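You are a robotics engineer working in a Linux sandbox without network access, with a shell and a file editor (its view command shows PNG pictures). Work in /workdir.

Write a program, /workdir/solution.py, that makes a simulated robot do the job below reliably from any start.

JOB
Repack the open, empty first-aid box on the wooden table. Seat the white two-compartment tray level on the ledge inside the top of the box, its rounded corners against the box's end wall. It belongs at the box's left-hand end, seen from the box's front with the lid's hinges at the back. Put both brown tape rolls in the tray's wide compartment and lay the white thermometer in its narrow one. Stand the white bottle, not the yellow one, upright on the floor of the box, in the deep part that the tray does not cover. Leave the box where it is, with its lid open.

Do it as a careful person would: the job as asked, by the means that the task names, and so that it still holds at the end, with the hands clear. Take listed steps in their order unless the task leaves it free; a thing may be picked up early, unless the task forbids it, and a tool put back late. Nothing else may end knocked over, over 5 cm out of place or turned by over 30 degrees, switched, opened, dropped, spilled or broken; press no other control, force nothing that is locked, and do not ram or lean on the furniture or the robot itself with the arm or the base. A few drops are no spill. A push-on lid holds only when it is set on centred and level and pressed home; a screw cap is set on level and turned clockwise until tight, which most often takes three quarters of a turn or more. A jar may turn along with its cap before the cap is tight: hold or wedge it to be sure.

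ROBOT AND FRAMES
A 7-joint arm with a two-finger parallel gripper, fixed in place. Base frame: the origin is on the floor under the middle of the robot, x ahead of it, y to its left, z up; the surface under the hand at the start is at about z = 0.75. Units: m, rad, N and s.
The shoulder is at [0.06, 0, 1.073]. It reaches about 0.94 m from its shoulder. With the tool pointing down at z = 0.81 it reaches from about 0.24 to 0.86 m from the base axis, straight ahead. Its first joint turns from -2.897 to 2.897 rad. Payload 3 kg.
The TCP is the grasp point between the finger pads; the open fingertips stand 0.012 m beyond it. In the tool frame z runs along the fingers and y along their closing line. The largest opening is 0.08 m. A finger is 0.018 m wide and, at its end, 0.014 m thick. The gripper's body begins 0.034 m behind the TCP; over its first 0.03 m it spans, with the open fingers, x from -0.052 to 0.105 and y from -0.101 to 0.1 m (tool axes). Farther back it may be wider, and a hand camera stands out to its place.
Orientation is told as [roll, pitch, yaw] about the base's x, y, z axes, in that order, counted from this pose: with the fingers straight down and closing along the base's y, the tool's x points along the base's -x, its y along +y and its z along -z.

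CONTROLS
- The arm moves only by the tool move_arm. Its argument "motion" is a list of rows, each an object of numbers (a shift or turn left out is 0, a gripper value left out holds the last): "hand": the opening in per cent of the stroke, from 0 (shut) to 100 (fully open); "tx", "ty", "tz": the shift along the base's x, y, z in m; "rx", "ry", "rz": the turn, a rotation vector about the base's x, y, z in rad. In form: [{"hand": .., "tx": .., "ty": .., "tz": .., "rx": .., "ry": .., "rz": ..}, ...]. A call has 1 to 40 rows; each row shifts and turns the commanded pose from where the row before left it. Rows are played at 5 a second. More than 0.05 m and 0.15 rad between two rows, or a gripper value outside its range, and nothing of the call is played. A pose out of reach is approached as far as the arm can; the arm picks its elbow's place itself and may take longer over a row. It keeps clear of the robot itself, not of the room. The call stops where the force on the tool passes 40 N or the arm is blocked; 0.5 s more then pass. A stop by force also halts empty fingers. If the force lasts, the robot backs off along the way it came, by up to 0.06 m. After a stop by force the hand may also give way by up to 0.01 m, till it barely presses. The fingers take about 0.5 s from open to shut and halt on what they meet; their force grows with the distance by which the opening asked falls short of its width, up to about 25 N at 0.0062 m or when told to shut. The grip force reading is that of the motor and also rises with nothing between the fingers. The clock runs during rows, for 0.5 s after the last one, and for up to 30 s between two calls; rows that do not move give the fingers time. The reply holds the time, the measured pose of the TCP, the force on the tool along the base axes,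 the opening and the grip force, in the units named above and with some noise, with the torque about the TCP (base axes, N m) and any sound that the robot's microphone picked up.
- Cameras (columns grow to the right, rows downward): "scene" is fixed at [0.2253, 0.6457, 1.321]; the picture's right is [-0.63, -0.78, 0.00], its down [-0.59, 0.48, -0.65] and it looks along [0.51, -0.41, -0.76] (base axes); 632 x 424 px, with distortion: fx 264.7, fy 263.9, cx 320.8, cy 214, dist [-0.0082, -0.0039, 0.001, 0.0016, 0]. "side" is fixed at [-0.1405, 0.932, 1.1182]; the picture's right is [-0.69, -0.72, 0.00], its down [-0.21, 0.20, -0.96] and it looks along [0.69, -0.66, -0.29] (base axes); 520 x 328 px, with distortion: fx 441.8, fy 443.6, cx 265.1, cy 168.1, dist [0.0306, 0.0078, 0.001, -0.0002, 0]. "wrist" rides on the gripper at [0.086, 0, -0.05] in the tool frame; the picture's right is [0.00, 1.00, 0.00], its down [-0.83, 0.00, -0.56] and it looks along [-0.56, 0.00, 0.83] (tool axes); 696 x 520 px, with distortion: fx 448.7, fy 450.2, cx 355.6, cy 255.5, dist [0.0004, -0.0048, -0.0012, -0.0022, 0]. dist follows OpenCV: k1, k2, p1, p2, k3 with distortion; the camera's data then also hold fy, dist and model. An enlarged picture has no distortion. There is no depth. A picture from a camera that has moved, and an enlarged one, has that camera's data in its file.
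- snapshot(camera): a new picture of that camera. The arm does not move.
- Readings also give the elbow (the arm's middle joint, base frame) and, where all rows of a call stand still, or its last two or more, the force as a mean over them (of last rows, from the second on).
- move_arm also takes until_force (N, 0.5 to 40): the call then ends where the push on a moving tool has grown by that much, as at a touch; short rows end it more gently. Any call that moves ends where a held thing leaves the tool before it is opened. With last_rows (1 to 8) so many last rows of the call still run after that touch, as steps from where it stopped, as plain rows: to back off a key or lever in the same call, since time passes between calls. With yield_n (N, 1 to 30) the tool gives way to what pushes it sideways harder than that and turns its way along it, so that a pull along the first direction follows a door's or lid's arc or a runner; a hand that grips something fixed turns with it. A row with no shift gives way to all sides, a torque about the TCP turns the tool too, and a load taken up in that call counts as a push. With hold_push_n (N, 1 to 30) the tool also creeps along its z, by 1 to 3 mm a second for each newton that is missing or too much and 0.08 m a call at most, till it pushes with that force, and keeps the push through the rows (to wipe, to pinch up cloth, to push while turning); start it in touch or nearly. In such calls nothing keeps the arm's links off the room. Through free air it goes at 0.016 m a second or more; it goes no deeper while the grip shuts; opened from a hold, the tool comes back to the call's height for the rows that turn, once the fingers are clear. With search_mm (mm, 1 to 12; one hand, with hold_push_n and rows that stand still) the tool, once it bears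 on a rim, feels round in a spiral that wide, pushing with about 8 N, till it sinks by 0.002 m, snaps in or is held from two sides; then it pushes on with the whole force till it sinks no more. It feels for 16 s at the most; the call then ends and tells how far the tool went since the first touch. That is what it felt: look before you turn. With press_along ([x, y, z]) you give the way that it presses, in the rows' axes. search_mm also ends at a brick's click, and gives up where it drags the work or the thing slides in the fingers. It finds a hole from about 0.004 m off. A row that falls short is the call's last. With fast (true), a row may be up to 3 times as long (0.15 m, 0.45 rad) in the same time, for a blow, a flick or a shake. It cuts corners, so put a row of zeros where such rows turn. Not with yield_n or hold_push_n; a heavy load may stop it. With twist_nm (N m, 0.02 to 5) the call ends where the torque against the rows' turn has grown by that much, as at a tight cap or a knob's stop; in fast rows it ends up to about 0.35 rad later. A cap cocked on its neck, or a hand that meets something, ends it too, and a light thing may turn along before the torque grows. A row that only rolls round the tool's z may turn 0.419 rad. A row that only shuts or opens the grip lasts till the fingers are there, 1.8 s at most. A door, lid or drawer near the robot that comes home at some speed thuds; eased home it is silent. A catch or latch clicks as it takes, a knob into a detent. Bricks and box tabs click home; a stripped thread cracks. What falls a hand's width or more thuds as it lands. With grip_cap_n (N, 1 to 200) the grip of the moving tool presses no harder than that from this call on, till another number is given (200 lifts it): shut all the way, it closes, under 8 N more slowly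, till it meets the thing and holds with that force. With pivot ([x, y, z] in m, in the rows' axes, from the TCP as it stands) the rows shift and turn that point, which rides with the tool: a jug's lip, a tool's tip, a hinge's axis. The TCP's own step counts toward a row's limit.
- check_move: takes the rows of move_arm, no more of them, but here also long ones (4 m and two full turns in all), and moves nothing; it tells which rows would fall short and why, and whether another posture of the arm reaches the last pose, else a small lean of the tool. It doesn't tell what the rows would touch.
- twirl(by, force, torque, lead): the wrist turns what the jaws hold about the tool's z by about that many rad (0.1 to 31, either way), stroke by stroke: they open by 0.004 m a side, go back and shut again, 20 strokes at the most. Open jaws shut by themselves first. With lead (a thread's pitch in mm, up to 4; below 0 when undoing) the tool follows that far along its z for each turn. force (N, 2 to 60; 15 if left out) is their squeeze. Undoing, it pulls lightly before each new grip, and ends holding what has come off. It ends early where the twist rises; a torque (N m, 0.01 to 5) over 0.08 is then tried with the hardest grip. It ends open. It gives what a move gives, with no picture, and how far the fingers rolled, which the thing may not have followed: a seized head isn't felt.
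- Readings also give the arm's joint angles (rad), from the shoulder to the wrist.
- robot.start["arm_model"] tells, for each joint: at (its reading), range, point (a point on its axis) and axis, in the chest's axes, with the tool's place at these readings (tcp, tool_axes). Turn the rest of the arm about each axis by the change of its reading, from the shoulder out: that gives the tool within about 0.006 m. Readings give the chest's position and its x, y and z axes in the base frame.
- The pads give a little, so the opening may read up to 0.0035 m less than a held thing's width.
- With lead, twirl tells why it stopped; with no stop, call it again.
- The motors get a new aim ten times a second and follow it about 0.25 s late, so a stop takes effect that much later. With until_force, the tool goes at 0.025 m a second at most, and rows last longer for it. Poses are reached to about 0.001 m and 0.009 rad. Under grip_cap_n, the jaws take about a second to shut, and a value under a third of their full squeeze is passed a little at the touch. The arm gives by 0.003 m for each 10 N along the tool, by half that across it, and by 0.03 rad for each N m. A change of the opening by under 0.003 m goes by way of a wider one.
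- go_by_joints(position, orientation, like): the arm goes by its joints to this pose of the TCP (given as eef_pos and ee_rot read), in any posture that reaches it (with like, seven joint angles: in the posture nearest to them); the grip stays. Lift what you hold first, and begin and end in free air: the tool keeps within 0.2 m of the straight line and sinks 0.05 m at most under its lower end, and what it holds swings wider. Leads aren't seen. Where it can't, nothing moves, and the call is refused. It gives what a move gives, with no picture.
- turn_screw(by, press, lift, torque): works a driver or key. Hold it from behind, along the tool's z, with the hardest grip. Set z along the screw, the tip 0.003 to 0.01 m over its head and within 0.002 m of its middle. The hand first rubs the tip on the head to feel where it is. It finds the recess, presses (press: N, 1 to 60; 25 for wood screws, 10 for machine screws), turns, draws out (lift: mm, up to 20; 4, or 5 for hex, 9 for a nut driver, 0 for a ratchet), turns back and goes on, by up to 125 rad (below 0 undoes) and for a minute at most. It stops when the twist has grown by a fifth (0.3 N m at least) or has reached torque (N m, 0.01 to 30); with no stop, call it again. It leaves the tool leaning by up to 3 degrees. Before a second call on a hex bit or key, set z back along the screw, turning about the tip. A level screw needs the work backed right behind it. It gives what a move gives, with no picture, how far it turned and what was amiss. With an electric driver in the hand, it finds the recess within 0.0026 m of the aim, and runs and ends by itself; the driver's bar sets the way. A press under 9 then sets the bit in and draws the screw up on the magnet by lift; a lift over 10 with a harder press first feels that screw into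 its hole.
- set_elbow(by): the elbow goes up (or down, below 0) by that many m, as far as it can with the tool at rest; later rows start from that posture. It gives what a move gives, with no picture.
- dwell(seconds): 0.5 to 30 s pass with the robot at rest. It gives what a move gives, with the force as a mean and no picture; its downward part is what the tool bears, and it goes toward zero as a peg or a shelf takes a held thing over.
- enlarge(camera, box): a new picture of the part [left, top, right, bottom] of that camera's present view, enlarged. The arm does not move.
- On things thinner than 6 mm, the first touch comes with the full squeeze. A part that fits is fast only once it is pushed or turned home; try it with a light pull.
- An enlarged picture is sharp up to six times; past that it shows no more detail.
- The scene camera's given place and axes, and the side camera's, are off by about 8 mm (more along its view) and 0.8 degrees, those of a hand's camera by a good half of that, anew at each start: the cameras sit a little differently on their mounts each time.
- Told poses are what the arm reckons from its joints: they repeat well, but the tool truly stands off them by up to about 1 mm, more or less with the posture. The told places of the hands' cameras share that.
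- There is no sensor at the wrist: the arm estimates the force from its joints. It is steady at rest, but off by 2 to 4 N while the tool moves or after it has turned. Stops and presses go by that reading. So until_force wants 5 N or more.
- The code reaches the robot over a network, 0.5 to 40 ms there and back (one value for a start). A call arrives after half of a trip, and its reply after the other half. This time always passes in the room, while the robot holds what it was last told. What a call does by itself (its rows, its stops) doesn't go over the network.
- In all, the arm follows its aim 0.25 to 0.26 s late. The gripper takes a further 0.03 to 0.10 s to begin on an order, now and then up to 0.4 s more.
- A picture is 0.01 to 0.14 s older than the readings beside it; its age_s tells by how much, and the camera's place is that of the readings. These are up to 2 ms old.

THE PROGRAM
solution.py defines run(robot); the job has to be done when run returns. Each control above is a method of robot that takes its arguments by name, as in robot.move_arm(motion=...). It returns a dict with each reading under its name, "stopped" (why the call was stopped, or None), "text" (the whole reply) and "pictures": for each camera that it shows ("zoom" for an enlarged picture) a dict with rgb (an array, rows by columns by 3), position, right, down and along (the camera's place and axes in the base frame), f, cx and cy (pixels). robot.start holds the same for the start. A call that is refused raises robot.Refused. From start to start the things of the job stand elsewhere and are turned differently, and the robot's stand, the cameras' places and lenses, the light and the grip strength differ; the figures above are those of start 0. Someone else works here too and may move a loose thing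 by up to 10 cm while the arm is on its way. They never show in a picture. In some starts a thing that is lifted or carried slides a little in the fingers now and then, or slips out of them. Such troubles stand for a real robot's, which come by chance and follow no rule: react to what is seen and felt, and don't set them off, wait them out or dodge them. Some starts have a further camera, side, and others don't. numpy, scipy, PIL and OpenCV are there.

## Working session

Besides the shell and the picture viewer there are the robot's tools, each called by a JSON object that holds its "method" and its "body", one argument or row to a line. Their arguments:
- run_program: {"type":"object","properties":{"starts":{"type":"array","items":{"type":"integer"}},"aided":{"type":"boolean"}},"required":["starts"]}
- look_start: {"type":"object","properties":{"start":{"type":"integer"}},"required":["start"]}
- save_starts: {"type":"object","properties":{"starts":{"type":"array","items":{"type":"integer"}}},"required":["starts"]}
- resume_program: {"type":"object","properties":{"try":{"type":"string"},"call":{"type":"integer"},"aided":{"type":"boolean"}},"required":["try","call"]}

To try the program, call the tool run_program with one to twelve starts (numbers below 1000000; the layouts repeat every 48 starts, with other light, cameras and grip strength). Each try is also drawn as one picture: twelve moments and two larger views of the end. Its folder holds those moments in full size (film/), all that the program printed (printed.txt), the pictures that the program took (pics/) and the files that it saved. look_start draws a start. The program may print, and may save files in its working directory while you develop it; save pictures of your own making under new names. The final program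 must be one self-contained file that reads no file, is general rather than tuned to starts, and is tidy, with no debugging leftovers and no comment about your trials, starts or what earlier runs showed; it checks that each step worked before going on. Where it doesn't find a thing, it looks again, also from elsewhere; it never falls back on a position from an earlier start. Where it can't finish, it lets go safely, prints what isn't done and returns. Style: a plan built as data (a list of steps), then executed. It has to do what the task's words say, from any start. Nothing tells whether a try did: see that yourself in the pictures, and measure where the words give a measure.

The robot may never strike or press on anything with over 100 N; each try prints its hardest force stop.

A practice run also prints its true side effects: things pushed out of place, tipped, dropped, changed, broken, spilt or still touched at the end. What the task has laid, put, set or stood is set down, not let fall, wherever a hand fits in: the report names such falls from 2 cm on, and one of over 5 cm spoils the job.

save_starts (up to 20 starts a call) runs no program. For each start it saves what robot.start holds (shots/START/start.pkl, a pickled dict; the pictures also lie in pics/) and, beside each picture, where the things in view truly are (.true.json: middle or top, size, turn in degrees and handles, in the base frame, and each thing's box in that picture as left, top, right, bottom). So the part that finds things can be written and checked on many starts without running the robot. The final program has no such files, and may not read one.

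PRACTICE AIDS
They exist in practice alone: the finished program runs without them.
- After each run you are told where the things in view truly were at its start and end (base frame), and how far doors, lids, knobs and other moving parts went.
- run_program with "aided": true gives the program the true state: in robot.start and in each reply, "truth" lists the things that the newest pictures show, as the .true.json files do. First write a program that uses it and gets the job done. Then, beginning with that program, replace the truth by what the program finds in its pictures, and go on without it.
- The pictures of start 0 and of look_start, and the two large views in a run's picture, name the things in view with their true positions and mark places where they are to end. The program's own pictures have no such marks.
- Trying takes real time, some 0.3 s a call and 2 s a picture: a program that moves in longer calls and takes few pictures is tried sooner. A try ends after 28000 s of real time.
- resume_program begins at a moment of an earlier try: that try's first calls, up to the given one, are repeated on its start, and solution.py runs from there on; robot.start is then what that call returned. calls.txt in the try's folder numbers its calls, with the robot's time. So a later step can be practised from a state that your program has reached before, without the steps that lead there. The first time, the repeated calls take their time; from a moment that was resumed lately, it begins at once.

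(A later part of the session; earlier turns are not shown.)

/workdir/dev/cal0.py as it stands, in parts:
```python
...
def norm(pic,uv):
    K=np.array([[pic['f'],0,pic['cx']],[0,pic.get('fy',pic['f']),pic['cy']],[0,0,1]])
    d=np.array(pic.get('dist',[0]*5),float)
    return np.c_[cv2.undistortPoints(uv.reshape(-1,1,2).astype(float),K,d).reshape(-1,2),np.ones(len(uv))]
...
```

View /workdir/view/a.png

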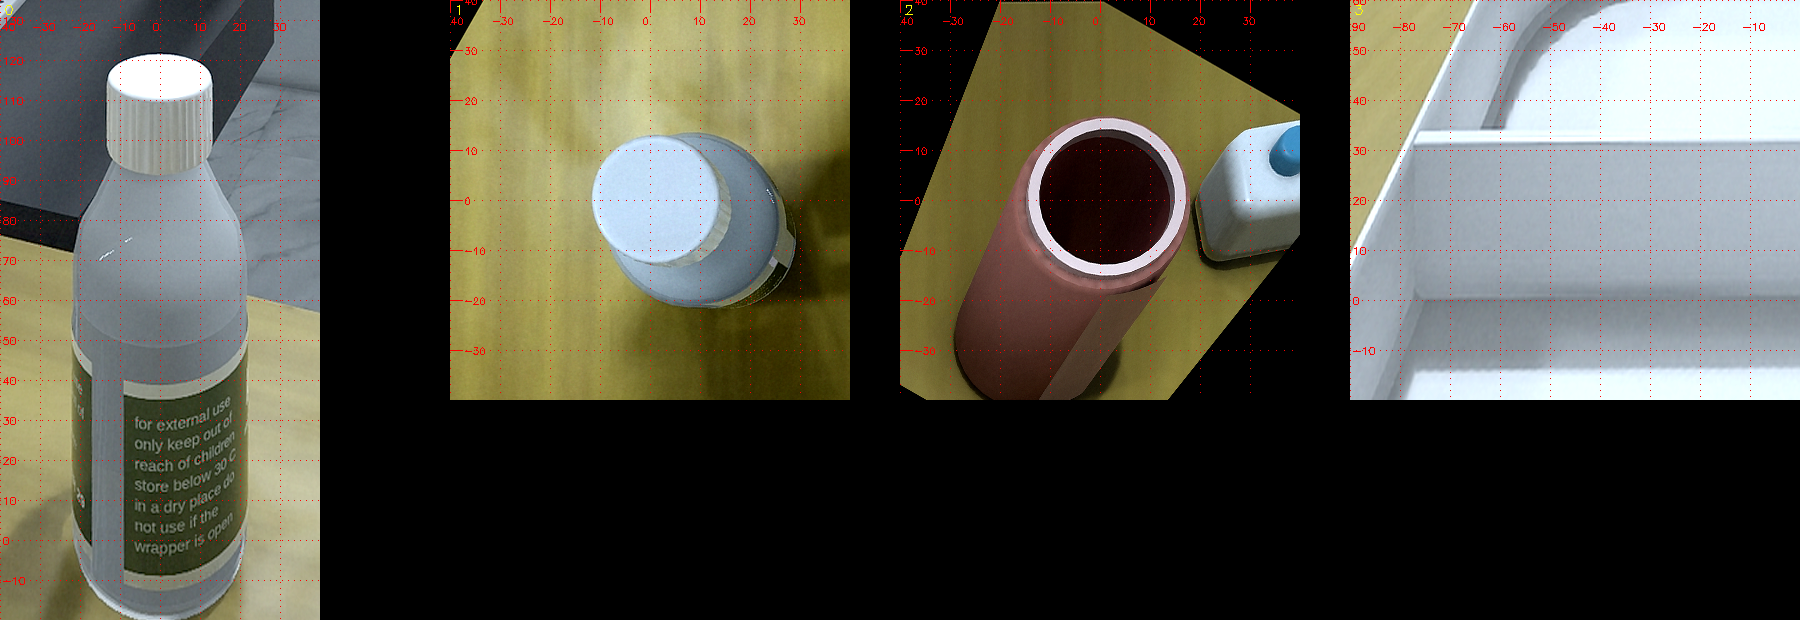

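```bash
cd /workdir; cat > src/10_shapes.py <<'E'
"""Repack the first-aid box: seat the tray, fill it, and stand the white bottle beside it.

Things are found with the wrist camera by their colours and outlines, and the camera's seat on
the hand is calibrated on the way. Grips, goals and paths are chosen from candidates by reach and
clearance. Poses are 4 x 4 matrices in the base frame; a thing's frame lies in the middle of its foot.
"""
from dataclasses import dataclass, field
from itertools import product

import cv2
import numpy as np
from scipy.ndimage import map_coordinates
from scipy.optimize import least_squares
from scipy.spatial.transform import Rotation

rad = np.radians
TABLE_Z = 0.75
TOOL_DOWN = np.diag([-1.0, 1.0, -1.0])


class Setback(Exception):
    """An attempt did not work out; the step may look again and start over."""


# ---------------------------------------------------------------------------------------------
# Poses
# ---------------------------------------------------------------------------------------------

def pose(x=0.0, y=0.0, z=0.0, yaw=0.0, pitch=0.0, roll=0.0):
    result = np.eye(4)
    result[:3, :3] = Rotation.from_euler("xyz", [roll, pitch, yaw]).as_matrix()
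    result[:3, 3] = x, y, z
    return result


def hand_pose(point, yaw, lean=0.0):
    """The tool at a point, facing along yaw, its fingertips leaning that way by lean."""
    result = pose(*point, yaw, -lean)
    result[:3, :3] = result[:3, :3] @ TOOL_DOWN
    return result


def twist(vector):
    """A shift and a rotation vector as a pose."""
    result = np.eye(4)
    result[:3, :3] = Rotation.from_rotvec(vector[3:]).as_matrix()
    result[:3, 3] = vector[:3]
    return result


def inverse(poses):
    return np.linalg.inv(poses)


def carry(poses, points):
    """Points, given in the frame of one pose or of many, in the outer frame."""
    return points @ np.swapaxes(poses[..., :3, :3], -1, -2) + poses[..., None, :3, 3]


def shifted(poses, x=0.0, y=0.0, z=0.0):
    result = poses.copy()
    result[..., :3, 3] += np.stack(np.broadcast_arrays(x, y, z), -1)
    return result


def heading(frame):
    return np.arctan2(frame[1, 0], frame[0, 0])


def tilt(frame):
    return np.arccos(np.clip(frame[2, 2], -1, 1))


def apart(first, second):
    return np.linalg.norm(first[:3, 3] - second[:3, 3])


def turn_between(first, second):
    return Rotation.from_matrix(second[:3, :3] @ first[:3, :3].T).as_rotvec()


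def wrapped(angle, middle=0.0):
    return (angle - middle + np.pi) % (2 * np.pi) - np.pi + middle


def unit(vectors):
    return vectors / np.maximum(np.linalg.norm(vectors, axis=-1, keepdims=True), 1e-12)


# ---------------------------------------------------------------------------------------------
# Shapes, each a list of convex point sets
# ---------------------------------------------------------------------------------------------

def rounded(half_x, half_y, z, radius, right_radius=None):
    """A level rectangle with rounded corners; those at +x may have a radius of their own."""
    right = radius if right_radius is None else right_radius
    corners = []
    for k, (sx, sy, r) in enumerate([(1, 1, right), (-1, 1, radius), (-1, -1, radius), (1, -1, right)]):
        angle = rad(90 * k + np.linspace(0, 90, 7))
        corners.append(np.c_[sx * (half_x - r) + r * np.cos(angle),
                             sy * (half_y - r) + r * np.sin(angle), np.full(7, z)])
    return np.vstack(corners)


def lathe(*profile):
    """Circles about z, from pairs of radius and height."""
    angle = np.linspace(0, 2 * np.pi, 24, endpoint=False)
    return np.vstack([np.c_[r * np.cos(angle), r * np.sin(angle), np.full(24, z)] for r, z in profile])


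def block(xs, ys, zs):
    return np.array(list(product(xs, ys, zs)), float)


# The box's x runs to its right and its y to its hinges. The tray's x runs from its rounded end to
# its straight one, so a seated tray has the box's axes. The thermometer's x runs to its tip.
BOX_RIM, BOX_LEDGE, BOX_FLOOR = 0.100, 0.064, 0.003
BOX_OUTER, BOX_OPENING, BOX_WELL = (0.128, 0.088, 0.040), (0.121, 0.081, 0.034), (0.109, 0.067, 0.025)
HINGE_Y, LID_SLOPE = 0.094, rad(17.0)
TRAY_HALF, TRAY_RIM, TRAY_FLOOR, TRAY_WALL = (0.063, 0.078), 0.033, 0.002, 0.002
TRAY_CORNERS, DIVIDER_X, SEAT_X = (0.032, 0.004), 0.019, -0.056
WIDE_X, NARROW_X = -0.0215, 0.0405
ROLL_RADIUS, ROLL_HEIGHT = 0.0175, 0.025
THERMOMETER_HALF, THERMOMETER_HEIGHT = 0.0098, 0.011
BOTTLE_RADIUS, BOTTLE_HEIGHT, CAP_RADIUS = 0.021, 0.116, 0.013

SHAPES = {
    "box": [np.vstack([rounded(0.128, 0.088, z, 0.041) for z in (0.092, BOX_RIM)]),
            np.vstack([rounded(0.1203, 0.0805, BOX_LEDGE, 0.031), rounded(0.1225, 0.0825, 0.092, 0.033)]),
            np.vstack([rounded(0.1135, 0.0675, 0.0, 0.029), rounded(0.1145, 0.0765, BOX_LEDGE, 0.025)]),
            block((-0.030, 0.030), (-0.093, -0.086), (0.090, 0.095))],
    "tray": [np.vstack([rounded(0.0622, 0.0772, 0.0, 0.0312, 0.003),
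                        rounded(*TRAY_HALF, TRAY_RIM, *TRAY_CORNERS)])],
    "roll": [lathe((ROLL_RADIUS, 0.0), (ROLL_RADIUS, ROLL_HEIGHT - 0.001), (0.016, ROLL_HEIGHT))],
    "thermometer": [np.vstack([block((-0.062, 0.002), (-0.0098, 0.0098), (0.0015, 0.0095)),
                               block((-0.064, 0.002), (-0.008, 0.008), (0.0, THERMOMETER_HEIGHT)),
                               block((0.026,), (-0.0042, 0.0042), (0.002, 0.009))]),
                    np.vstack([block((0.026,), (-0.003, 0.003), (0.0025, 0.0085)),
                               block((0.052,), (-0.002, 0.002), (0.0035, 0.0075)),
                               block((0.064,), (-0.0014, 0.0014), (0.004, 0.007))])],
    "bottle": [lathe((0.019, 0.0), (BOTTLE_RADIUS, 0.003), (BOTTLE_RADIUS, 0.068), (0.019, 0.079),
                     (0.0155, 0.088), (0.011, 0.097)),
               lathe((CAP_RADIUS, 0.098), (CAP_RADIUS, BOTTLE_HEIGHT))],
    "yellow bottle": [lathe((0.024, 0.0), (0.024, 0.1))],
}


@dataclass(eq=False)
class Thing:
    kind: str
    pose: np.ndarray

    @property
    def parts(self):
        return [carry(self.pose, part) for part in SHAPES[self.kind]]

    @property
    def points(self):
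        return np.vstack(self.parts)

    @property
    def middle(self):
        local = np.vstack(SHAPES[self.kind])
        return carry(self.pose, (local.min(0) + local.max(0))[None] / 2)[0]


def hand_points(opening):
    """Points on the hand's lower side in the tool frame, and the room that each of them needs."""
    across = np.linspace(-0.009, 0.009, 5)
    outer = [(0.0, 0.012), (0.0035, 0.012), (0.007, 0.012), (0.0105, 0.012), (0.014, 0.012), (0.0, 0.002),
             (0.014, 0.002), (0.0, -0.008), (0.0145, -0.008), (0.018, -0.012), (0.0215, -0.016),
             (0.026, -0.022), (0.026, -0.030)]
    fingers = [(x, side * (opening / 2 + y), z) for x in across for side in (-1, 1) for y, z in outer]
    wings = np.linspace(-0.101, 0.101, 21)
    body = np.vstack([
        block((-0.019, 0.0, 0.019), wings, (-0.034,)),
        block((-0.024, 0.024), wings[::2], (-0.07, -0.11)),
        block((-0.052, -0.04), (-0.016, 0.0, 0.016), (-0.040, -0.075)),
        [(x, y, z) for x, z in ((0.075, -0.064), (0.086, -0.054), (0.097, -0.046), (0.111, -0.066))
         for y in (-0.015, 0.0, 0.015)],
        [(0.04, 0.0, -0.084), (0.06, 0.0, -0.075)],
        lathe((0.046, -0.105), (0.055, -0.17), (0.06, -0.24))[::2]])
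    return np.vstack([fingers, body]), np.r_[np.full(len(fingers), 0.002), np.full(len(body), 0.006)]


E
cat > src/30_arm.py <<'E'
# ---------------------------------------------------------------------------------------------
# The arm
# ---------------------------------------------------------------------------------------------

STROKE = 0.08
ROW_SHIFT, ROW_TURN, ROWS_PER_CALL = 0.04, 0.13, 40
STRAIGHT_ELBOW, FOREARM_KINK = 0.467, 0.212
TOUCH_N = 7.0


class Arm:
    """Moves the tool by poses, and knows which poses are in easy reach with the elbow up."""

    def __init__(self, robot):
        self.robot = robot
        self.reading = robot.start
        model = robot.start["arm_model"]
        joints = np.array(model["point"])
        tool_z = np.array(model["tool_axes"])[2]
        self.shoulder = joints[1] + robot.start["chest position"]
        self.upper = np.linalg.norm(joints[3] - joints[1])
        self.fore = np.linalg.norm(joints[4] - joints[3])
        self.tool_length = (model["tcp"] - joints[4]) @ tool_z
        self.tool_offset = np.linalg.norm(np.cross(model["tcp"] - joints[4], tool_z))
        self.roll_range = model["range"][6]
        self.aim = self.pose
        self.opening = STROKE

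    @property
    def pose(self):
        result = pose(*self.reading["eef_pos"], *self.reading["ee_rot"][::-1])
        result[:3, :3] = result[:3, :3] @ TOOL_DOWN
        return result

    @property
    def width(self):
        return self.reading["grip_width"]

    def bearing(self, point):
        return np.arctan2(point[..., 1] - self.shoulder[1], point[..., 0] - self.shoulder[0])

    def radius(self, point):
        return np.linalg.norm(point[..., :2] - self.shoulder[:2], axis=-1)

    def point_at(self, bearing, radius, z):
        return np.r_[self.shoulder[:2] + radius * np.array([np.cos(bearing), np.sin(bearing)]), z]

    def slack(self, poses):
        """How far, in rad, the joints stay from an awkward posture; negative is out of reach."""
        along = poses[..., :3, 2]
        flange = poses[..., :3, 3] - self.tool_length * along - self.shoulder
        forearm = unit(flange * [1, 1, 0])
        for _ in range(8):
            offset = unit(forearm - along * np.sum(forearm * along, -1, keepdims=True))
            wrist = flange - self.tool_offset * offset
            span, out = np.linalg.norm(wrist, axis=-1), np.linalg.norm(wrist[..., :2], axis=-1)
            cosine = (span ** 2 - self.upper ** 2 - self.fore ** 2) / (2 * self.upper * self.fore)
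            bend = np.arccos(np.clip(cosine, -1, 1))
            pitch = (np.arctan2(wrist[..., 2], out) - FOREARM_KINK
                     - np.arctan2(self.upper * np.sin(bend), self.fore + self.upper * np.cos(bend)))
            forearm = unit(wrist * [1, 1, 0]) * np.cos(pitch)[..., None] + np.sin(pitch)[..., None] * [0, 0, 1]
        elbow = STRAIGHT_ELBOW + bend - 10 * np.maximum(cosine - 1, 0)
        wrist_bend = np.arccos(np.clip(np.sum(forearm * along, -1), -1, 1))
        outward = np.sum(unit(np.cross(offset, along)) * unit(np.cross([0, 0, 1], wrist)), -1)
        roll = wrapped(np.arctan2(np.sum(offset * poses[..., :3, 1], -1), -np.sum(offset * poses[..., :3, 0], -1)),
                       np.mean(self.roll_range))
        return np.min([elbow - 0.72, 2.92 - elbow, wrist_bend - 0.25, outward - 0.2, 5 * (out - 0.14),
                       roll - self.roll_range[0] - 0.15, self.roll_range[1] - 0.15 - roll], axis=0)

    def play(self, rows, **options):
        """Play rows; True if all of them were played in full."""
        for first in range(0, len(rows), ROWS_PER_CALL):
            self.reading = self.robot.move_arm(motion=rows[first:first + ROWS_PER_CALL], **options)
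            if self.reading["stopped"] or "out of reach" in self.reading["text"]:
                self.aim = self.pose
                return False
        return True

    def follow(self, path, row_shift=ROW_SHIFT, opening=None, **options):
        """Go through the poses of a path; True if the tool got to its end."""
        rows = []
        for target in path:
            step = np.r_[target[:3, 3] - self.aim[:3, 3], turn_between(self.aim, target)]
            count = int(np.ceil(max(np.linalg.norm(step[:3]) / row_shift, np.linalg.norm(step[3:]) / ROW_TURN, 1e-6)))
            rows += [dict(zip(("tx", "ty", "tz", "rx", "ry", "rz"), (step / count).tolist())) for _ in range(count)]
            self.aim = target
        if opening is not None:
            self.opening = opening
            rows[0]["hand"] = 100 * opening / STROKE
        return self.play(rows, **options) and apart(self.pose, path[-1]) < 0.008

    def go(self, *path, **options):
        if not self.follow(path, **options):
            raise Setback(f"the arm was held up ({self.reading['stopped'] or 'out of reach'})")

    def settle(self, target, tolerance=0.0007):
        """Go to a pose, and take out what the arm falls short by."""
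        self.go(target, row_shift=0.02)
        for _ in range(3):
            if apart(self.pose, target) < tolerance and np.linalg.norm(turn_between(self.pose, target)) < 0.005:
                break
            self.aim = self.pose
            self.go(target)

    def feel_down(self, target, force=TOUCH_N):
        """Go gently to a pose; returns how far above it a touch ended the move."""
        self.follow([target], row_shift=0.005, until_force=force)
        return self.pose[2, 3] - target[2, 3]

    def grip(self, opening, rows=1):
        self.opening = opening
        self.play([{"hand": 100 * opening / STROKE}] * rows)

    def rest(self, seconds=0.5):
        self.reading = self.robot.dwell(seconds=seconds)

    def raise_elbow(self):
        """Bring the elbow back over the line from shoulder to wrist where it has drifted aside."""
        elbow = np.array(self.reading["elbow"]) - self.shoulder
        wrist = self.pose[:3, 3] - self.tool_length * self.pose[:3, 2] - self.shoulder
        if abs(elbow @ unit(np.cross([0, 0, 1], wrist))) > 0.07:
            self.reading = self.robot.set_elbow(by=0.3)
            self.aim = self.pose


E
cat > src/40_planner.py <<'E'
# ---------------------------------------------------------------------------------------------
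# Room: what is in the hand's way, as distances to things that reach down to the table
# ---------------------------------------------------------------------------------------------

CLUTTER_HEIGHT = 0.03
NORMALS = np.array([(np.cos(a) * np.cos(e), np.sin(a) * np.cos(e), np.sin(e))
                    for e, count in ((0, 24), (rad(25), 12), (rad(90), 1))
                    for a in np.linspace(0, 2 * np.pi, count, endpoint=False)], np.float32)


def outside_rounded(points, half_x, half_y, radius):
    """Signed level distance to a rounded rectangle."""
    dx, dy = abs(points[:, 0]) - half_x + radius, abs(points[:, 1]) - half_y + radius
    return np.hypot(np.maximum(dx, 0), np.maximum(dy, 0)) + np.minimum(np.maximum(dx, dy), 0) - radius


def box_distance(points):
    z = points[:, 2]
    lug = outside_rounded(points - [0, -0.088, 0], 0.031, 0.006, 0.001)
    outer = np.minimum(outside_rounded(points, *BOX_OUTER), lug)
    wall = np.max([outer, -outside_rounded(points, *BOX_OPENING), z - BOX_RIM], 0)
    ledge = np.max([outer, -outside_rounded(points, *BOX_WELL), z - BOX_LEDGE], 0)
    lid = (HINGE_Y - points[:, 1]) * np.cos(LID_SLOPE) + np.clip(z - BOX_RIM, 0, 0.17) * np.sin(LID_SLOPE)
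    return np.min([wall, ledge, np.maximum(outer, z - BOX_FLOOR), lid], 0)


def tray_distance(points):
    outer = outside_rounded(points, *TRAY_HALF, np.where(points[:, 0] < 0, *TRAY_CORNERS))
    wall = np.minimum(-outer - TRAY_WALL, abs(points[:, 0] - DIVIDER_X) - TRAY_WALL / 2)
    return np.maximum(outer, np.minimum(np.maximum(wall, points[:, 2] - TRAY_RIM), points[:, 2] - TRAY_FLOOR))


def thing_distance(thing, points):
    if thing.kind == "box":
        return box_distance(carry(inverse(thing.pose), points))
    if thing.kind == "tray" and tilt(thing.pose) < rad(30):
        return tray_distance(carry(inverse(thing.pose), points))
    result = np.full(len(points), 0.15)
    near = (np.linalg.norm(points[:, :2] - thing.middle[:2], axis=1) < 0.22)
    heights = points[near].astype(np.float32) @ NORMALS.T
    for part in thing.parts:
        result[near] = np.minimum(result[near], (heights - (part @ NORMALS.T).max(0)).max(1))
    return result


class Room:
    def __init__(self, things, clutter=None):
        self.things, self.clutter = things, clutter

    def distance(self, points):
        result = points[:, 2] - TABLE_Z
        for thing in self.things:
            result = np.minimum(result, thing_distance(thing, points))
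        if self.clutter is not None:
            result = np.minimum(result, np.maximum(self.clutter(points), points[:, 2] - TABLE_Z - CLUTTER_HEIGHT))
        return result

    def spare(self, poses, points, needs=0.0):
        """The least room to spare of the points, in each of the poses."""
        result = [(self.distance(carry(chunk, points).reshape(-1, 3)).reshape(len(chunk), -1) - needs).min(1)
                  for chunk in np.array_split(poses, len(poses) // 200 + 1) if len(chunk)]
        return np.concatenate(result) if result else np.zeros(0)


# ---------------------------------------------------------------------------------------------
# Paths
# ---------------------------------------------------------------------------------------------

TURNING_RADIUS = 0.6


def swing(arm, start, end):
    """Poses from start to end that go round the shoulder and roll the wrist the way it can go."""
    def polar(frame):
        point = frame[:3, 3]
        lean = Rotation.align_vectors([frame[:3, 2]], [[0, 0, -1]])[0]
        yaw = heading(lean.inv().as_matrix() @ frame[:3, :3] @ TOOL_DOWN)
        own_lean = Rotation.from_euler("z", -yaw).apply(lean.as_rotvec())
        return np.r_[arm.bearing(point), arm.radius(point), point[2],
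                     wrapped(yaw - arm.bearing(point), -np.mean(arm.roll_range)), own_lean]

    def framed(state):
        result = pose(*arm.point_at(*state[:3]), state[0] + state[3]) @ twist(np.r_[0, 0, 0, state[4:]])
        result[:3, :3] = result[:3, :3] @ TOOL_DOWN
        return result

    first, last = polar(start), polar(end)
    last[0] = wrapped(last[0], first[0])
    states = [first, last]
    if abs(last[0] - first[0]) > 0.15 or np.linalg.norm(last[3:] - first[3:]) > 0.3:
        states[1:1] = [np.r_[s[0], min(s[1], TURNING_RADIUS), s[2:]] for s in (first, last)]
    path = []
    for a, b in zip(states, states[1:]):
        d = b - a
        length = np.linalg.norm([d[0] * max(a[1], b[1]), d[1], d[2]])
        count = int(np.ceil(max(length / 0.035, np.hypot(d[0] + d[3], np.linalg.norm(d[4:])) / 0.12)))
        path += [a + d * k / count for k in range(count)]
    for state in path[1:]:
        for _ in range(12):
            if arm.slack(framed(state)) > -0.05:
                break
            state[1] += np.clip(0.5 - state[1], -0.015, 0.015)
    return np.array([start] + [framed(state) for state in path[1:]] + [end])


def route(arm, room, end, body, margin=0.02):
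    """A path to a pose that rises as far as the points of body need to pass over everything."""
    path = swing(arm, arm.aim, end)
    lift = np.zeros(len(path))
    for _ in range(30):
        tight = room.spare(shifted(path, z=lift), body) < margin
        tight &= path[:, 2, 3] + lift < TABLE_Z + 0.32
        if not tight.any():
            break
        lift[tight] += 0.01
    heights = path[:, 2, 3] + lift
    along = np.r_[0, np.cumsum(np.linalg.norm(np.diff(path[:, :2, 3], axis=0), axis=1))]
    needed = np.where(lift > 0, heights, 0)
    heights = np.maximum(heights, np.max(needed - 0.7 * np.maximum(abs(along - along[:, None]) - 0.04, 0), 1))
    path[:, 2, 3] = heights
    if room.spare(path[1:-1], body).min(initial=1) < 0:
        raise Setback("no clear way")
    first, last = heights[0] > arm.aim[2, 3] + 0.001, heights[-1] > end[2, 3] + 0.001
    return [path[0]] * 2 * int(first) + list(path[1:]) + [path[-1], end] * int(last)


# ---------------------------------------------------------------------------------------------
# Grips
# ---------------------------------------------------------------------------------------------

HOVER = 0.1


@dataclass
class Grips:
    """Poses of the tool in a thing's frame, with the thing's width there and the openings to use."""
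    poses: np.ndarray
    costs: np.ndarray
    width: float
    opening: float
    release: float


def grips_from(options, *widths):
    return Grips(np.array([o[0] for o in options]), np.array([o[1] for o in options]), *widths)


def tray_grips(any_wall=False):
    """On the divider or the straight wall; the other walls do only where the tray stays outside the box."""
    walls = [(DIVIDER_X, 0.0, 90, 0.0), (TRAY_HALF[0] - 0.001, 0.0, 90, 1.0)]
    if any_wall:
        walls += [(0.001 - TRAY_HALF[0], 0.0, 90, 1.0)] + [(-0.008, s * (TRAY_HALF[1] - 0.001), 0, 1.5) for s in (-1, 1)]
    options = []
    for (x, y, yaw, cost), offset, flip, lean in product(
            walls, np.arange(-0.05, 0.051, 0.01), (0, 180), (-16, -8, 0, 8, 16)):
        if abs(offset) <= (0.05 if x > 0 else 0.03 if yaw else 0.011):
            point = (x, offset, 0.024) if yaw else (x + offset, y, 0.024)
            options.append((hand_pose(point, rad(yaw + flip), rad(lean)), cost + 20 * abs(offset) + abs(lean) / 16))
    return grips_from(options, TRAY_WALL, 0.022, 0.010)


def upright_grips(height, leans, width, opening, release):
    return grips_from([(hand_pose((0, 0, height), rad(yaw), rad(lean)), abs(lean) / 16)
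                       for yaw, lean in product(range(0, 360, 15), leans)], width, opening, release)


def thermometer_grips():
    options = []
    for x, flip, lean in product((-0.054, -0.04, -0.025, -0.01), (0, 180), (-24, -15, -8, 0, 8, 15, 24)):
        height = 0.0025 + 0.012 * np.cos(rad(lean)) + 0.009 * np.sin(rad(abs(lean)))
        options.append((hand_pose((x, 0, height), rad(flip), rad(lean)), 60 * (x + 0.054) + abs(lean) / 16))
    return grips_from(options, 2 * THERMOMETER_HALF, 0.036, 0.027)


E
cat > dev/build.sh <<'E'
#!/bin/bash
# build.sh [extra files]: solution.py from src/*.py
cd /workdir; cat src/[0-9]*.py "$@" > solution.py; python3 -c "import ast;ast.parse(open('solution.py').read())" && wc -l solution.py
E
chmod +x dev/build.sh
cat > dev/t.py <<'E'
import pickle
exec(open('src/10_shapes.py').read()+open('src/30_arm.py').read()+open('src/40_planner.py').read())
class R: start=pickle.load(open('shots/0/start.pkl','rb'))
a=Arm(R); print(a.shoulder,a.upper,a.fore,a.tool_length,a.tool_offset)
for p,y,l in [((.408,.26,1.05),0,0),((.84,0,.81),0,0),((.85,0,.81),0,0),((.86,0,.81),0,0),((.9,0,.85),0,20),((.3,0,.8),0,0),((.35,0,.8),0,0),((.35,0,.85),0,25),((.35,0,.85),180,25),((.35,0,.85),90,25),((.5,0,.85),200,0),((.5,0,.85),-110,0)]:
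    print(p,y,l,a.slack(hand_pose(p,rad(y),rad(l))).round(2))
P=swing(a,hand_pose((.35,.3,.9),rad(200),rad(20)),hand_pose((.82,.3,.9),0,rad(20)))
print(len(P),a.slack(P).round(2))
E
python3 dev/t.py
```

```text
[ 6.0100e-02 -1.0000e-04  1.0729e+00] 0.32655261444367584 0.3927492966257228 0.20694767 0.08794902267586946
(0.408, 0.26, 1.05) 0 0 0.45
(0.84, 0, 0.81) 0 0 0.28
(0.85, 0, 0.81) 0 0 0.16
(0.86, 0, 0.81) 0 0 -0.01
(0.9, 0, 0.85) 0 20 0.33
(0.3, 0, 0.8) 0 0 -1.2
(0.35, 0, 0.8) 0 0 -0.19
(0.35, 0, 0.85) 0 25 -1.04
(0.35, 0, 0.85) 180 25 0.15
(0.35, 0, 0.85) 90 25 -0.04
(0.5, 0, 0.85) 200 0 0.01
(0.5, 0, 0.85) -110 0 0.01
38 [ 0.49  0.5   0.5   0.51  0.51  0.52  0.52  0.52  0.52  0.52  0.5   0.46
  0.42  0.38  0.34  0.3   0.26  0.21  0.17  0.12  0.08  0.04  0.   -0.03
 -0.11 -0.13 -0.15 -0.14 -0.05 -0.01  0.03  0.07  0.11  0.16  0.22  0.28
  0.36  0.45]
```

```bash
cd /workdir; python3 - <<'E'
s=open('src/40_planner.py').read()
a=s.index("    for state in path[1:]:\n        for _ in range(12):")
b=s.index("# ---------------------------------------------------------------------------------------------\n# Grips")
s=s[:a]+'''    return np.array([start] + [framed(state) for state in path[1:]] + [end])


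def lifted(room, path, body, margin):
    """The path, raised as far as the points of body need to pass over everything."""
    lift = np.zeros(len(path))
    for _ in range(30):
        tight = (room.spare(shifted(path, z=lift), body) < margin) & (path[:, 2, 3] + lift < TABLE_Z + 0.3)
        if not tight.any():
            break
        lift[tight] += 0.01
    needed = np.where(lift > 0, path[:, 2, 3] + lift, 0)
    along = np.r_[0, np.cumsum(np.linalg.norm(np.diff(path[:, :2, 3], axis=0), axis=1))]
    heights = np.max(needed - 0.7 * np.maximum(abs(along - along[:, None]) - 0.04, 0), 1)
    return shifted(path, z=np.maximum(heights - path[:, 2, 3], 0))


def eased(arm, path):
    """The path, its inner poses drawn in or pushed out to where the arm's posture is easy."""
    steps = np.linspace(-0.25, 0.25, 51)
    bearings = arm.bearing(path[:, :3, 3])
    tries = shifted(np.repeat(path[:, None], len(steps), 1),
                    np.outer(np.cos(bearings), steps), np.outer(np.sin(bearings), steps))
    cost = abs(steps) + 2 * np.maximum(-arm.slack(tries), 0)
    cost += 9 * ((steps > 0) & (arm.radius(tries[..., :3, 3]) > TURNING_RADIUS + 0.05))
    result = tries[np.arange(len(path)), cost.argmin(1)]
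    result[[0, -1]] = path[[0, -1]]
    return result


def route(arm, room, end, body, margin=0.02):
    """A path from where the tool is to a pose, with straight rises and falls at its ends."""
    path = lifted(room, swing(arm, arm.aim, end), body, margin)
    path = lifted(room, eased(arm, path), body, margin)
    if room.spare(path[1:-1], body).min(initial=1) < 0:
        raise Setback("there is no clear way")
    rises, falls = path[0, 2, 3] > arm.aim[2, 3] + 0.001, path[-1, 2, 3] > end[2, 3] + 0.001
    return [path[0]] * 2 * int(rises) + list(path[1:]) + [path[-1], end] * int(falls)


'''+s[b:]
s+='''# ---------------------------------------------------------------------------------------------
# Goals: poses for a thing, each with a cost
# ---------------------------------------------------------------------------------------------

def spins(frame):
    return [frame @ pose(yaw=rad(yaw)) for yaw in range(0, 360, 15)]


def seat_goals(box):
    return [(box.pose @ pose(SEAT_X, 0, BOX_LEDGE), 0.0)]


def roll_goals(tray, other):
    """In the wide compartment; the first roll goes behind the middle and leaves the front free."""
    goals = []
    for y in np.arange(-0.045, 0.046, 0.005):
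        goal = tray.pose @ pose(WIDE_X, y, TRAY_FLOOR)
        gap = np.linalg.norm(goal[:2, 3] - other.middle[:2]) - 2 * ROLL_RADIUS if other else y + 0.003
        if 0.002 < gap < 0.04:
            goals += [(spun, 100 * max(0.012 - gap, 0)) for spun in spins(goal)]
    return goals


def thermometer_goals(tray):
    """The fingers are too thick for the narrow compartment, so the tip is laid in first."""
    goals = []
    for way, slope, gap in product((90, -90), range(0, 21, 2), (0.0, 0.005, 0.015, 0.03)):
        goal = tray.pose @ pose(NARROW_X, 0, 0, rad(way), rad(slope))
        height = tray.pose[2, 3] + TRAY_FLOOR + gap - Thing("thermometer", goal).points[:, 2].min()
        goals.append((shifted(goal, z=height), 200 * height + 100 * gap))
    return goals


def bottle_goals(box):
    return [(goal, 40 * np.hypot(x - 0.058, y / 2)) for x, y in product((0.046, 0.058, 0.068), (-0.028, -0.014, 0.0))
            for goal in spins(box.pose @ pose(x, y, BOX_FLOOR))]


def pose_costs(arm, room, poses, opening, rise):
    """What it costs to bring the open hand down to each pose; infinite where it cannot be done."""
    slack = np.minimum(arm.slack(poses), arm.slack(shifted(poses, z=rise)))
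    spare = np.full(len(poses), -1.0)
    spare[slack > 0] = room.spare(poses[slack > 0], *hand_points(opening))
    cost = 8 * np.maximum(0.3 - slack, 0) + 300 * np.maximum(0.004 - spare, 0) + 50 * np.maximum(0.015 - spare, 0)
    return np.where(spare > 0, cost, np.inf)


def best_ends(arm, room, ends, tools, opening, rise):
    """For each tool pose in the thing's frame, the best of the thing's poses, and its cost."""
    frames = np.array([frame for frame, _ in ends])
    costs = pose_costs(arm, room, (frames @ tools[:, None]).reshape(-1, 4, 4), opening, rise)
    costs = costs.reshape(len(tools), -1) + [cost for _, cost in ends]
    return frames[costs.argmin(1)], costs.min(1)


E
'''.replace("\nE\n","\n")
open('src/40_planner.py','w').write(s)
s=open('src/30_arm.py').read().replace("2.92 - elbow","2.97 - elbow")
open('src/30_arm.py','w').write(s)
E
cat > dev/aided.py <<'E'
import pickle,time
KIND={'lift-out tray':'tray','plaster tape roll':'roll','digital thermometer':'thermometer','alcohol bottle':'bottle'}
HALF={'tray':.0165,'roll':.0125,'thermometer':.0055,'bottle':.0565}
class Spy:
    def __init__(s,robot): s._r=robot; s.start=robot.start; s.Refused=robot.Refused; s.log=[]; s.truth=robot.start.get('truth'); s.hook=None
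    def __getattr__(s,n):
        def f(**k):
            r=getattr(s._r,n)(**k); s.log.append((n,k,{a:b for a,b in r.items() if a!='pictures'})); 
            if r.get('truth'): s.truth=r['truth']
            if s.hook and 'eef_pos' in r: s.hook(n,k,r)
            return r
        return f
def run(robot):
    robot=Spy(robot); arm=Arm(robot)
    things=[]
    def find(kind,near=None):
        c=[t for t in robot.truth if KIND.get(t['name'])==kind]
        if not c: return None
        if near is not None: c.sort(key=lambda t:np.linalg.norm(np.array(t['centre'])-near))
        return c
    def topose(t,kind): return pose(*(np.array(t['centre'])-[0,0,HALF[kind]]),rad(t['yaw']))
    robot.snapshot(camera='side')
    for k in HALF:
        for t in (find(k) or []): things.append(Thing(k,topose(t,k)))
    l=[t for t in robot.truth if t['name']=='first-aid box ledge'][0]
    box=Thing('box',pose(l['top'][0],l['top'][1],.75,rad(l['yaw']+.0))@pose(.055,0,0))
    cur={'t':None}
    def hook(n,k,r):
        s=''
        if cur['t']:
            c=find(cur['t'].kind,np.array(r['eef_pos']))
            if c:
                t=c[0]; P=pose(*r['eef_pos'],*r['ee_rot'][::-1]); d=(np.array(t['centre'])-P[:3,3])@P[:3,:3]
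                s=f"rel {(d*1000).round(0)} z {t['centre'][2]} yaw {t['yaw']-np.degrees(heading(P)):.0f} tilt {t['tilt']}"
        ex=[(a,r[a]) for a in r if a not in ('stopped','text','t','eef_pos','ee_rot','contact_force','wrist_torque','grip_width','gripper_force','joint angles','elbow','chest position','chest axes','truth','pictures',"joints allow a turn about the tool's z of",'mean force')]
        print(f"{r['t']:6.1f} {n[:4]} {len(k.get('motion',[]))} p {r['eef_pos']} F {r['contact_force']} w {r['grip_width']} {r['gripper_force']} q3 {r['joint angles'][2]:.2f} {s} {r['stopped'] or ''} {ex or ''}")
    robot.hook=hook
    def refresh(th):
        robot.snapshot(camera='wrist')
        c=find(th.kind,th.middle)
        if c:
            n=topose(c[0],th.kind)
            if apart(n,th.pose)>.005: print('MOVED',th.kind,(n-th.pose)[:3,3],c[0]['tilt'])
            moved=apart(n,th.pose)>.005; th.pose=n; return moved
    def transfer(th,grips,goals,sym):
        print('=====',th.kind); cur['t']=th
        for attempt in range(3):
            others=Room([box]+[t for t in things if t is not th]); full=Room([box]+things)
            t0=time.time()
            starts=[(f,0) for f in (spins(th.pose) if sym else [th.pose])]
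            pf,pc=best_ends(arm,full,starts,grips.poses,grips.opening,HOVER)
            ok=np.flatnonzero(np.isfinite(pc))
            if not len(ok): print('no pick');return False
            gf,gc=best_ends(arm,others,goals,grips.poses[ok],grips.release,.115 if th.kind=='bottle' else .06)
            tot=gc+pc[ok]+grips.costs[ok]; j=tot.argmin(); i=ok[j]
            if not np.isfinite(tot[j]): print('no plan');return False
            g=grips.poses[i]; pick=pf[i]@g; goal=gf[j]
            print('plan',round(time.time()-t0,2),'cost',grips.costs[i],pc[i],gc[j],'grip',g[:3,3],g[:3,2].round(2),g[:3,0].round(2),'goal',(inverse(box.pose)@goal)[:3,3].round(3),np.degrees(tilt(goal)))
            body=hand_points(grips.opening)[0]
            arm.go(*route(arm,full,shifted(pick,z=HOVER),body),opening=grips.opening); arm.raise_elbow()
            if refresh(th): continue
            arm.settle(shifted(pick,z=.035)); arm.feel_down(pick); arm.grip(0)
            if refresh(th): print('moved late')
            arm.go(shifted(pick,z=.04),row_shift=.02)
            load=np.vstack([hand_points(grips.width)[0],carry(inverse(g),np.vstack(SHAPES[th.kind]))])
            place=goal@g; low=Thing(th.kind,goal).points[:,2].min(); above=shifted(place,z=.865-low)
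            path=route(arm,others,above,load,.012)
            lost=False
            for k in range(0,len(path),4):
                if not arm.follow(path[k:k+4]) or arm.width<.0008: lost=True;break
            if lost:
                print('LOST'); arm.rest(1.5); arm.go(shifted(arm.aim,z=.05),opening=.08); robot.snapshot(camera='scene'); refresh(th)
                c=find(th.kind,th.middle)
                if c and c[0]['tilt']<5 and th.pose[2,3]<.753: continue
                return False
            robot.snapshot(camera='wrist')
            if th.kind=='tray':
                arm.settle(shifted(above,*(box.pose[:2,0]*.004))); print('left',arm.feel_down(shifted(place,*(box.pose[:2,0]*.004),.002)))
                arm.go(shifted(place,z=.002)); print('left',arm.feel_down(shifted(place,z=-.003)))
            else:
                arm.settle(above); arm.go(shifted(place,z=.012),row_shift=.02); print('left',arm.feel_down(shifted(place,z=-.001)))
            arm.grip(grips.release,2); arm.go(shifted(arm.aim,z=.08),row_shift=.02); th.pose=goal; refresh(th); print('in box',(inverse(box.pose)@th.pose)[:3,3].round(4))
            return True
    by=lambda k:[t for t in things if t.kind==k]
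    try:
        tray=by('tray')[0]
        if transfer(tray,tray_grips(),seat_goals(box),False):
            rg=grips_from([(hand_pose((0,0,.023),0,rad(l)),abs(l)/16) for l in (-24,-16,-8,0,8,16,24)],.035,.054,.042)
            other=None
            for r in by('roll'):
                if transfer(r,rg,roll_goals(tray,other),True): other=r
            transfer(by('thermometer')[0],thermometer_grips(),thermometer_goals(tray),False)
            bg=grips_from([(hand_pose((0,0,.108),0,rad(l)),abs(l)/16) for l in (-30,-24,-16,-8,0,8,16,24,30)],.026,.05,.04)
            transfer(by('bottle')[0],bg,bottle_goals(box),True)
        cur['t']=None
        arm.go(*route(arm,Room([box]+things),hand_pose(arm.point_at(arm.bearing(box.middle),.55,1.0),arm.bearing(box.middle)),hand_points(.08)[0]))
    finally: pickle.dump(robot.log,open('log.pkl','wb'))
E
dev/build.sh dev/aided.py
```

```text
  File "<stdin>", line 45
    s+='''# ---------------------------------------------------------------------------------------------
       ^
SyntaxError: unterminated triple-quoted string literal (detected at line 99)
bash: syntax error near unexpected token `('
bash: `        print(f"{r['t']:6.1f} {n[:4]} {len(k.get('motion',[]))} p {r['eef_pos']} F {r['contact_force']} w {r['grip_width']} {r['gripper_force']} q3 {r['joint angles'][2]:.2f} {s} {r['stopped'] or ''} {ex or ''}")'
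```

{"method": "run_program", "body": {
  "starts": [0],
  "aided": true
}}

```text
start 0: the program ran to its end; ended at 117 s after 133 calls; force stops 0; side effects: none; picture: runs/006_start0/film.png
truly, at the start (base frame, m): lift-out tray middle [0.509, 0.246, 0.766], turned -72.0 degrees; first-aid box ledge top [0.777, 0.294, 0.814], turned -89.0 degrees; plaster tape roll middle [0.512, 0.38, 0.762], turned -105.0 degrees; wide tray well top [0.503, 0.265, 0.753], turned -72.0 degrees; plaster tape roll middle [0.36, 0.618, 0.762], turned -140.0 degrees; digital thermometer middle [0.465, 0.655, 0.755], turned 10.0 degrees; narrow tray well top [0.522, 0.208, 0.753], turned -72.0 degrees; alcohol bottle middle [0.29, 0.299, 0.806], turned -104.0 degrees; bottle cap middle [0.29, 0.299, 0.857], turned -104.0 degrees; long wrapped bandage middle [0.517, 0.084, 0.762]; torn paper sleeve middle [0.641, 0.064, 0.754], its own corners [[0.612, 0.088, 0.754], [0.63, 0.032, 0.759], [0.674, 0.042, 0.765], [0.654, 0.098, 0.76]], 100% lying open; long gauze roll middle [0.669, 0.44, 0.763]; torn foil wrapper middle [0.612, 0.031, 0.753], its own corners [[0.592, 0.101, 0.75], [0.531, 0.041, 0.762], [0.636, -0.049, 0.77], [0.684, 0.022, 0.759]], 100% lying open; short gauze roll middle [0.702, 0.392, 0.764]
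truly, at the end (base frame, m): lift-out tray middle [0.509, 0.246, 0.766], turned -72.0 degrees; first-aid box ledge top [0.777, 0.294, 0.814], turned -89.0 degrees; plaster tape roll middle [0.512, 0.38, 0.762], turned -105.0 degrees; plaster tape roll middle [0.36, 0.618, 0.762], turned -140.0 degrees; digital thermometer middle [0.465, 0.655, 0.755], turned 10.0 degrees; narrow tray well top [0.522, 0.208, 0.753], turned -72.0 degrees; alcohol bottle middle [0.29, 0.299, 0.806], turned -104.0 degrees; bottle cap middle [0.29, 0.299, 0.857], turned -104.0 degrees; thermometer button middle [0.412, 0.646, 0.762], slid to -0.0 (shut 0.0, open 0.001); long gauze roll middle [0.669, 0.44, 0.763]; short gauze roll middle [0.702, 0.392, 0.764]; long wrapped bandage middle [0.517, 0.084, 0.762]
truly, parts that move: red latch turns from 0 (shut) to 70 (open) degrees: 70.7 at the start, 70.7 to 70.7 on the way, 70.7 at the end; first-aid box lid turns from 0 (shut) to 90 (open) degrees: 107.7 at the start, 107.7 to 107.7 on the way, 107.7 at the end; red carry handle turns from 0 (shut) to 90 (open) degrees: 0.3 at the start, 0.3 to 0.3 on the way, 0.3 at the end; thermometer button slides from 0 (shut) to 1 (open) mm: -0 at the start, -0 to -0 on the way, -0 at the end
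is stretched; short by 0.02 m and 0.087 rad)')]
t 85.9 n 2 err [ 0.7 -0.4 -1. ] [0.002 0.004 0.002] F [-1.4, -0.3, -3.7] w 0.0799 0.2 q [2.138, 0.747, -0.941, 2.103, 1.527, 0.374, -0.977] None []
t 89.3 n 9 err [ 0.2 -0.3 -0.3] [-0.002  0.003  0.002] F [-0.2, -1.6, -5.2] w 0.0799 0.1 q [2.117, 0.607, -1.159, 1.836, 0.621, 1.122, -1.363] None []
t 93.3 n 1 err [ 0.2  0.2 -0.2] [-0.002  0.003  0.002] F [-0.2, -2.1, -4.9] w 0.0799 0.0 q [1.759, -0.463, -0.688, 2.704, -0.705, 0.965, -1.033] None [('mean force', [-0.12, -2.02, -4.96])]
t 95.9 n 5 err [-0.6  0.2 -0.4] [-0.003  0.002  0.004] F [-0.3, -2.3, -6.0] w 0.0799 0.1 q [1.703, -0.565, -0.728, 2.695, -0.454, 0.944, -0.759] None []
t 100.1 n 1 err [0.1 0.5 0.2] [0.004 0.001 0.008] F [-1.8, 0.1, -6.9] w 0.0799 0.2 q [2.651, -0.7, -1.792, 2.053, -0.403, 1.414, -2.379] None [('mean force', [-1.75, 0.1, -6.96])]
t 104.0 n 11 err [-0.4 -0.1  0.5] [-0.001  0.002  0.001] F [-0.6, -2.4, -5.6] w 0.0799 0.1 q [2.848, -0.412, -1.843, 2.08, -0.476, 1.002, -0.84] None []
t 106.5 n 10 err [-0.6  0.  -0.2] [-0.001  0.001  0.005] F [-0.7, -0.5, -1.9] w 0.0799 0.1 q [2.859, -0.642, -1.838, 2.096, -0.754, 1.005, 0.621] None []
t 107.2 n 1 err [-0.5 -0.1  0. ] [-0.001  0.001  0.007] F [-0.4, -0.6, -2.1] w 0.0799 0.1 q [2.859, -0.642, -1.836, 2.096, -0.754, 1.005, 0.616] None [('mean force', [-0.47, -0.66, -2.1])]
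t 109.3 n 1 err [-0.5 -0.1  0. ] [-0.001  0.001  0.008] F [-0.5, -0.7, -2.1] w 0.0399 0.1 q [2.859, -0.642, -1.836, 2.096, -0.754, 1.005, 0.616] None [('mean force', [-0.43, -0.62, -2.1])]
t 110.0 n 1 err [-0.5 -0.1  0. ] [-0.001  0.001  0.008] F [-0.3, -0.8, -2.2] w 0.0399 0.0 q [2.859, -0.642, -1.836, 2.096, -0.754, 1.005, 0.616] None [('mean force', [-0.38, -0.69, -2.12])]
t 112.0 n 1 err [-0.5 -0.1  0. ] [-0.001  0.001  0.008] F [-0.4, -0.8, -2.1] w 0.0201 0.0 q [2.859, -0.642, -1.836, 2.096, -0.754, 1.005, 0.616] None [('mean force', [-0.36, -0.83, -2.01])]
t 112.8 n 1 err [-0.5 -0.1  0. ] [-0.001  0.001  0.008] F [-0.5, -0.9, -2.1] w 0.0201 0.1 q [2.859, -0.642, -1.836, 2.096, -0.754, 1.005, 0.616] None [('mean force', [-0.44, -0.83, -2.08])]
t 114.8 n 1 err [-0.5 -0.1  0. ] [-0.001  0.001  0.008] F [-0.3, -0.8, -2.2] w 0.0 19.5 q [2.859, -0.642, -1.836, 2.096, -0.754, 1.005, 0.616] None [('mean force', [-0.36, -0.84, -2.19])]
t 115.5 n 1 err [-0.5 -0.1  0. ] [-0.001  0.001  0.008] F [-0.3, -0.8, -2.3] w 0.0 19.9 q [2.859, -0.642, -1.836, 2.096, -0.754, 1.005, 0.616] None [('mean force', [-0.31, -0.8, -2.28])]
```

```bash
cd /workdir; ls -la . dev src; grep -n "^def \|^class " src/40_planner.py; grep -n "elbow, wrist_bend" src/30_arm.py
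```

```text
.:
total 40
drwxr-xr-x  9 agent agent 4096 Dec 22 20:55 .
drwxr-xr-x 22 root  root  4096 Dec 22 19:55 ..
drwxr-xr-x  3 agent agent 4096 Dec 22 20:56 dev
drwxr-xr-x  2 agent agent 4096 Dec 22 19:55 pics
drwxr-xr-x  6 agent agent 4096 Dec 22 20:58 runs
drwxr-xr-x 38 agent agent 4096 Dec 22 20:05 shots
-rw-r--r--  1 agent agent 1474 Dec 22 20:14 solution.py
drwxr-xr-x  2 agent agent 4096 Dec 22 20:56 src
drwxr-xr-x  3 agent agent 4096 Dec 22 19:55 start0
drwxr-xr-x  2 agent agent 4096 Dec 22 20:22 view

dev:
total 64
drwxr-xr-x 3 agent agent 4096 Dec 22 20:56 .
drwxr-xr-x 9 agent agent 4096 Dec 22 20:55 ..
drwxr-xr-x 2 agent agent 4096 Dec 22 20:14 __pycache__
-rw-r--r-- 1 agent agent 2359 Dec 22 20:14 base.py
-rwxr-xr-x 1 agent agent  198 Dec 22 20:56 build.sh
-rw-r--r-- 1 agent agent 2245 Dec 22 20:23 cal0.py
-rw-r--r-- 1 agent agent  176 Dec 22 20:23 he.npy
-rw-r--r-- 1 agent agent  947 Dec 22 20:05 mont.py
-rw-r--r-- 1 agent agent  924 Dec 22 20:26 rect.py
-rw-r--r-- 1 agent agent 5249 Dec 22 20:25 shape.py
-rw-r--r-- 1 agent agent 1414 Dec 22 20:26 shape2.py
-rw-r--r-- 1 agent agent  699 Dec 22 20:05 summ.py
-rw-r--r-- 1 agent agent  666 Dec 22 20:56 t.py
-rw-r--r-- 1 agent agent  432 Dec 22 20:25 x.npy
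-rw-r--r-- 1 agent agent  440 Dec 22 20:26 x2.npy

src:
total 32
drwxr-xr-x 2 agent agent 4096 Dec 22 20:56 .
drwxr-xr-x 9 agent agent 4096 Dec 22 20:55 ..
-rw-r--r-- 1 agent agent 7452 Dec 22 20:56 10_shapes.py
-rw-r--r-- 1 agent agent 5972 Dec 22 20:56 30_arm.py
-rw-r--r-- 1 agent agent 8046 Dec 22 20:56 40_planner.py
11:def outside_rounded(points, half_x, half_y, radius):
17:def box_distance(points):
27:def tray_distance(points):
33:def thing_distance(thing, points):
46:class Room:
72:def swing(arm, start, end):
106:def route(arm, room, end, body, margin=0.02):
135:class Grips:
144:def grips_from(options, *widths):
148:def tray_grips(any_wall=False):
162:def upright_grips(height, leans, width, opening, release):
167:def thermometer_grips():
67:        return np.min([elbow - 0.72, 2.92 - elbow, wrist_bend - 0.25, outward - 0.2, 5 * (out - 0.14),
```

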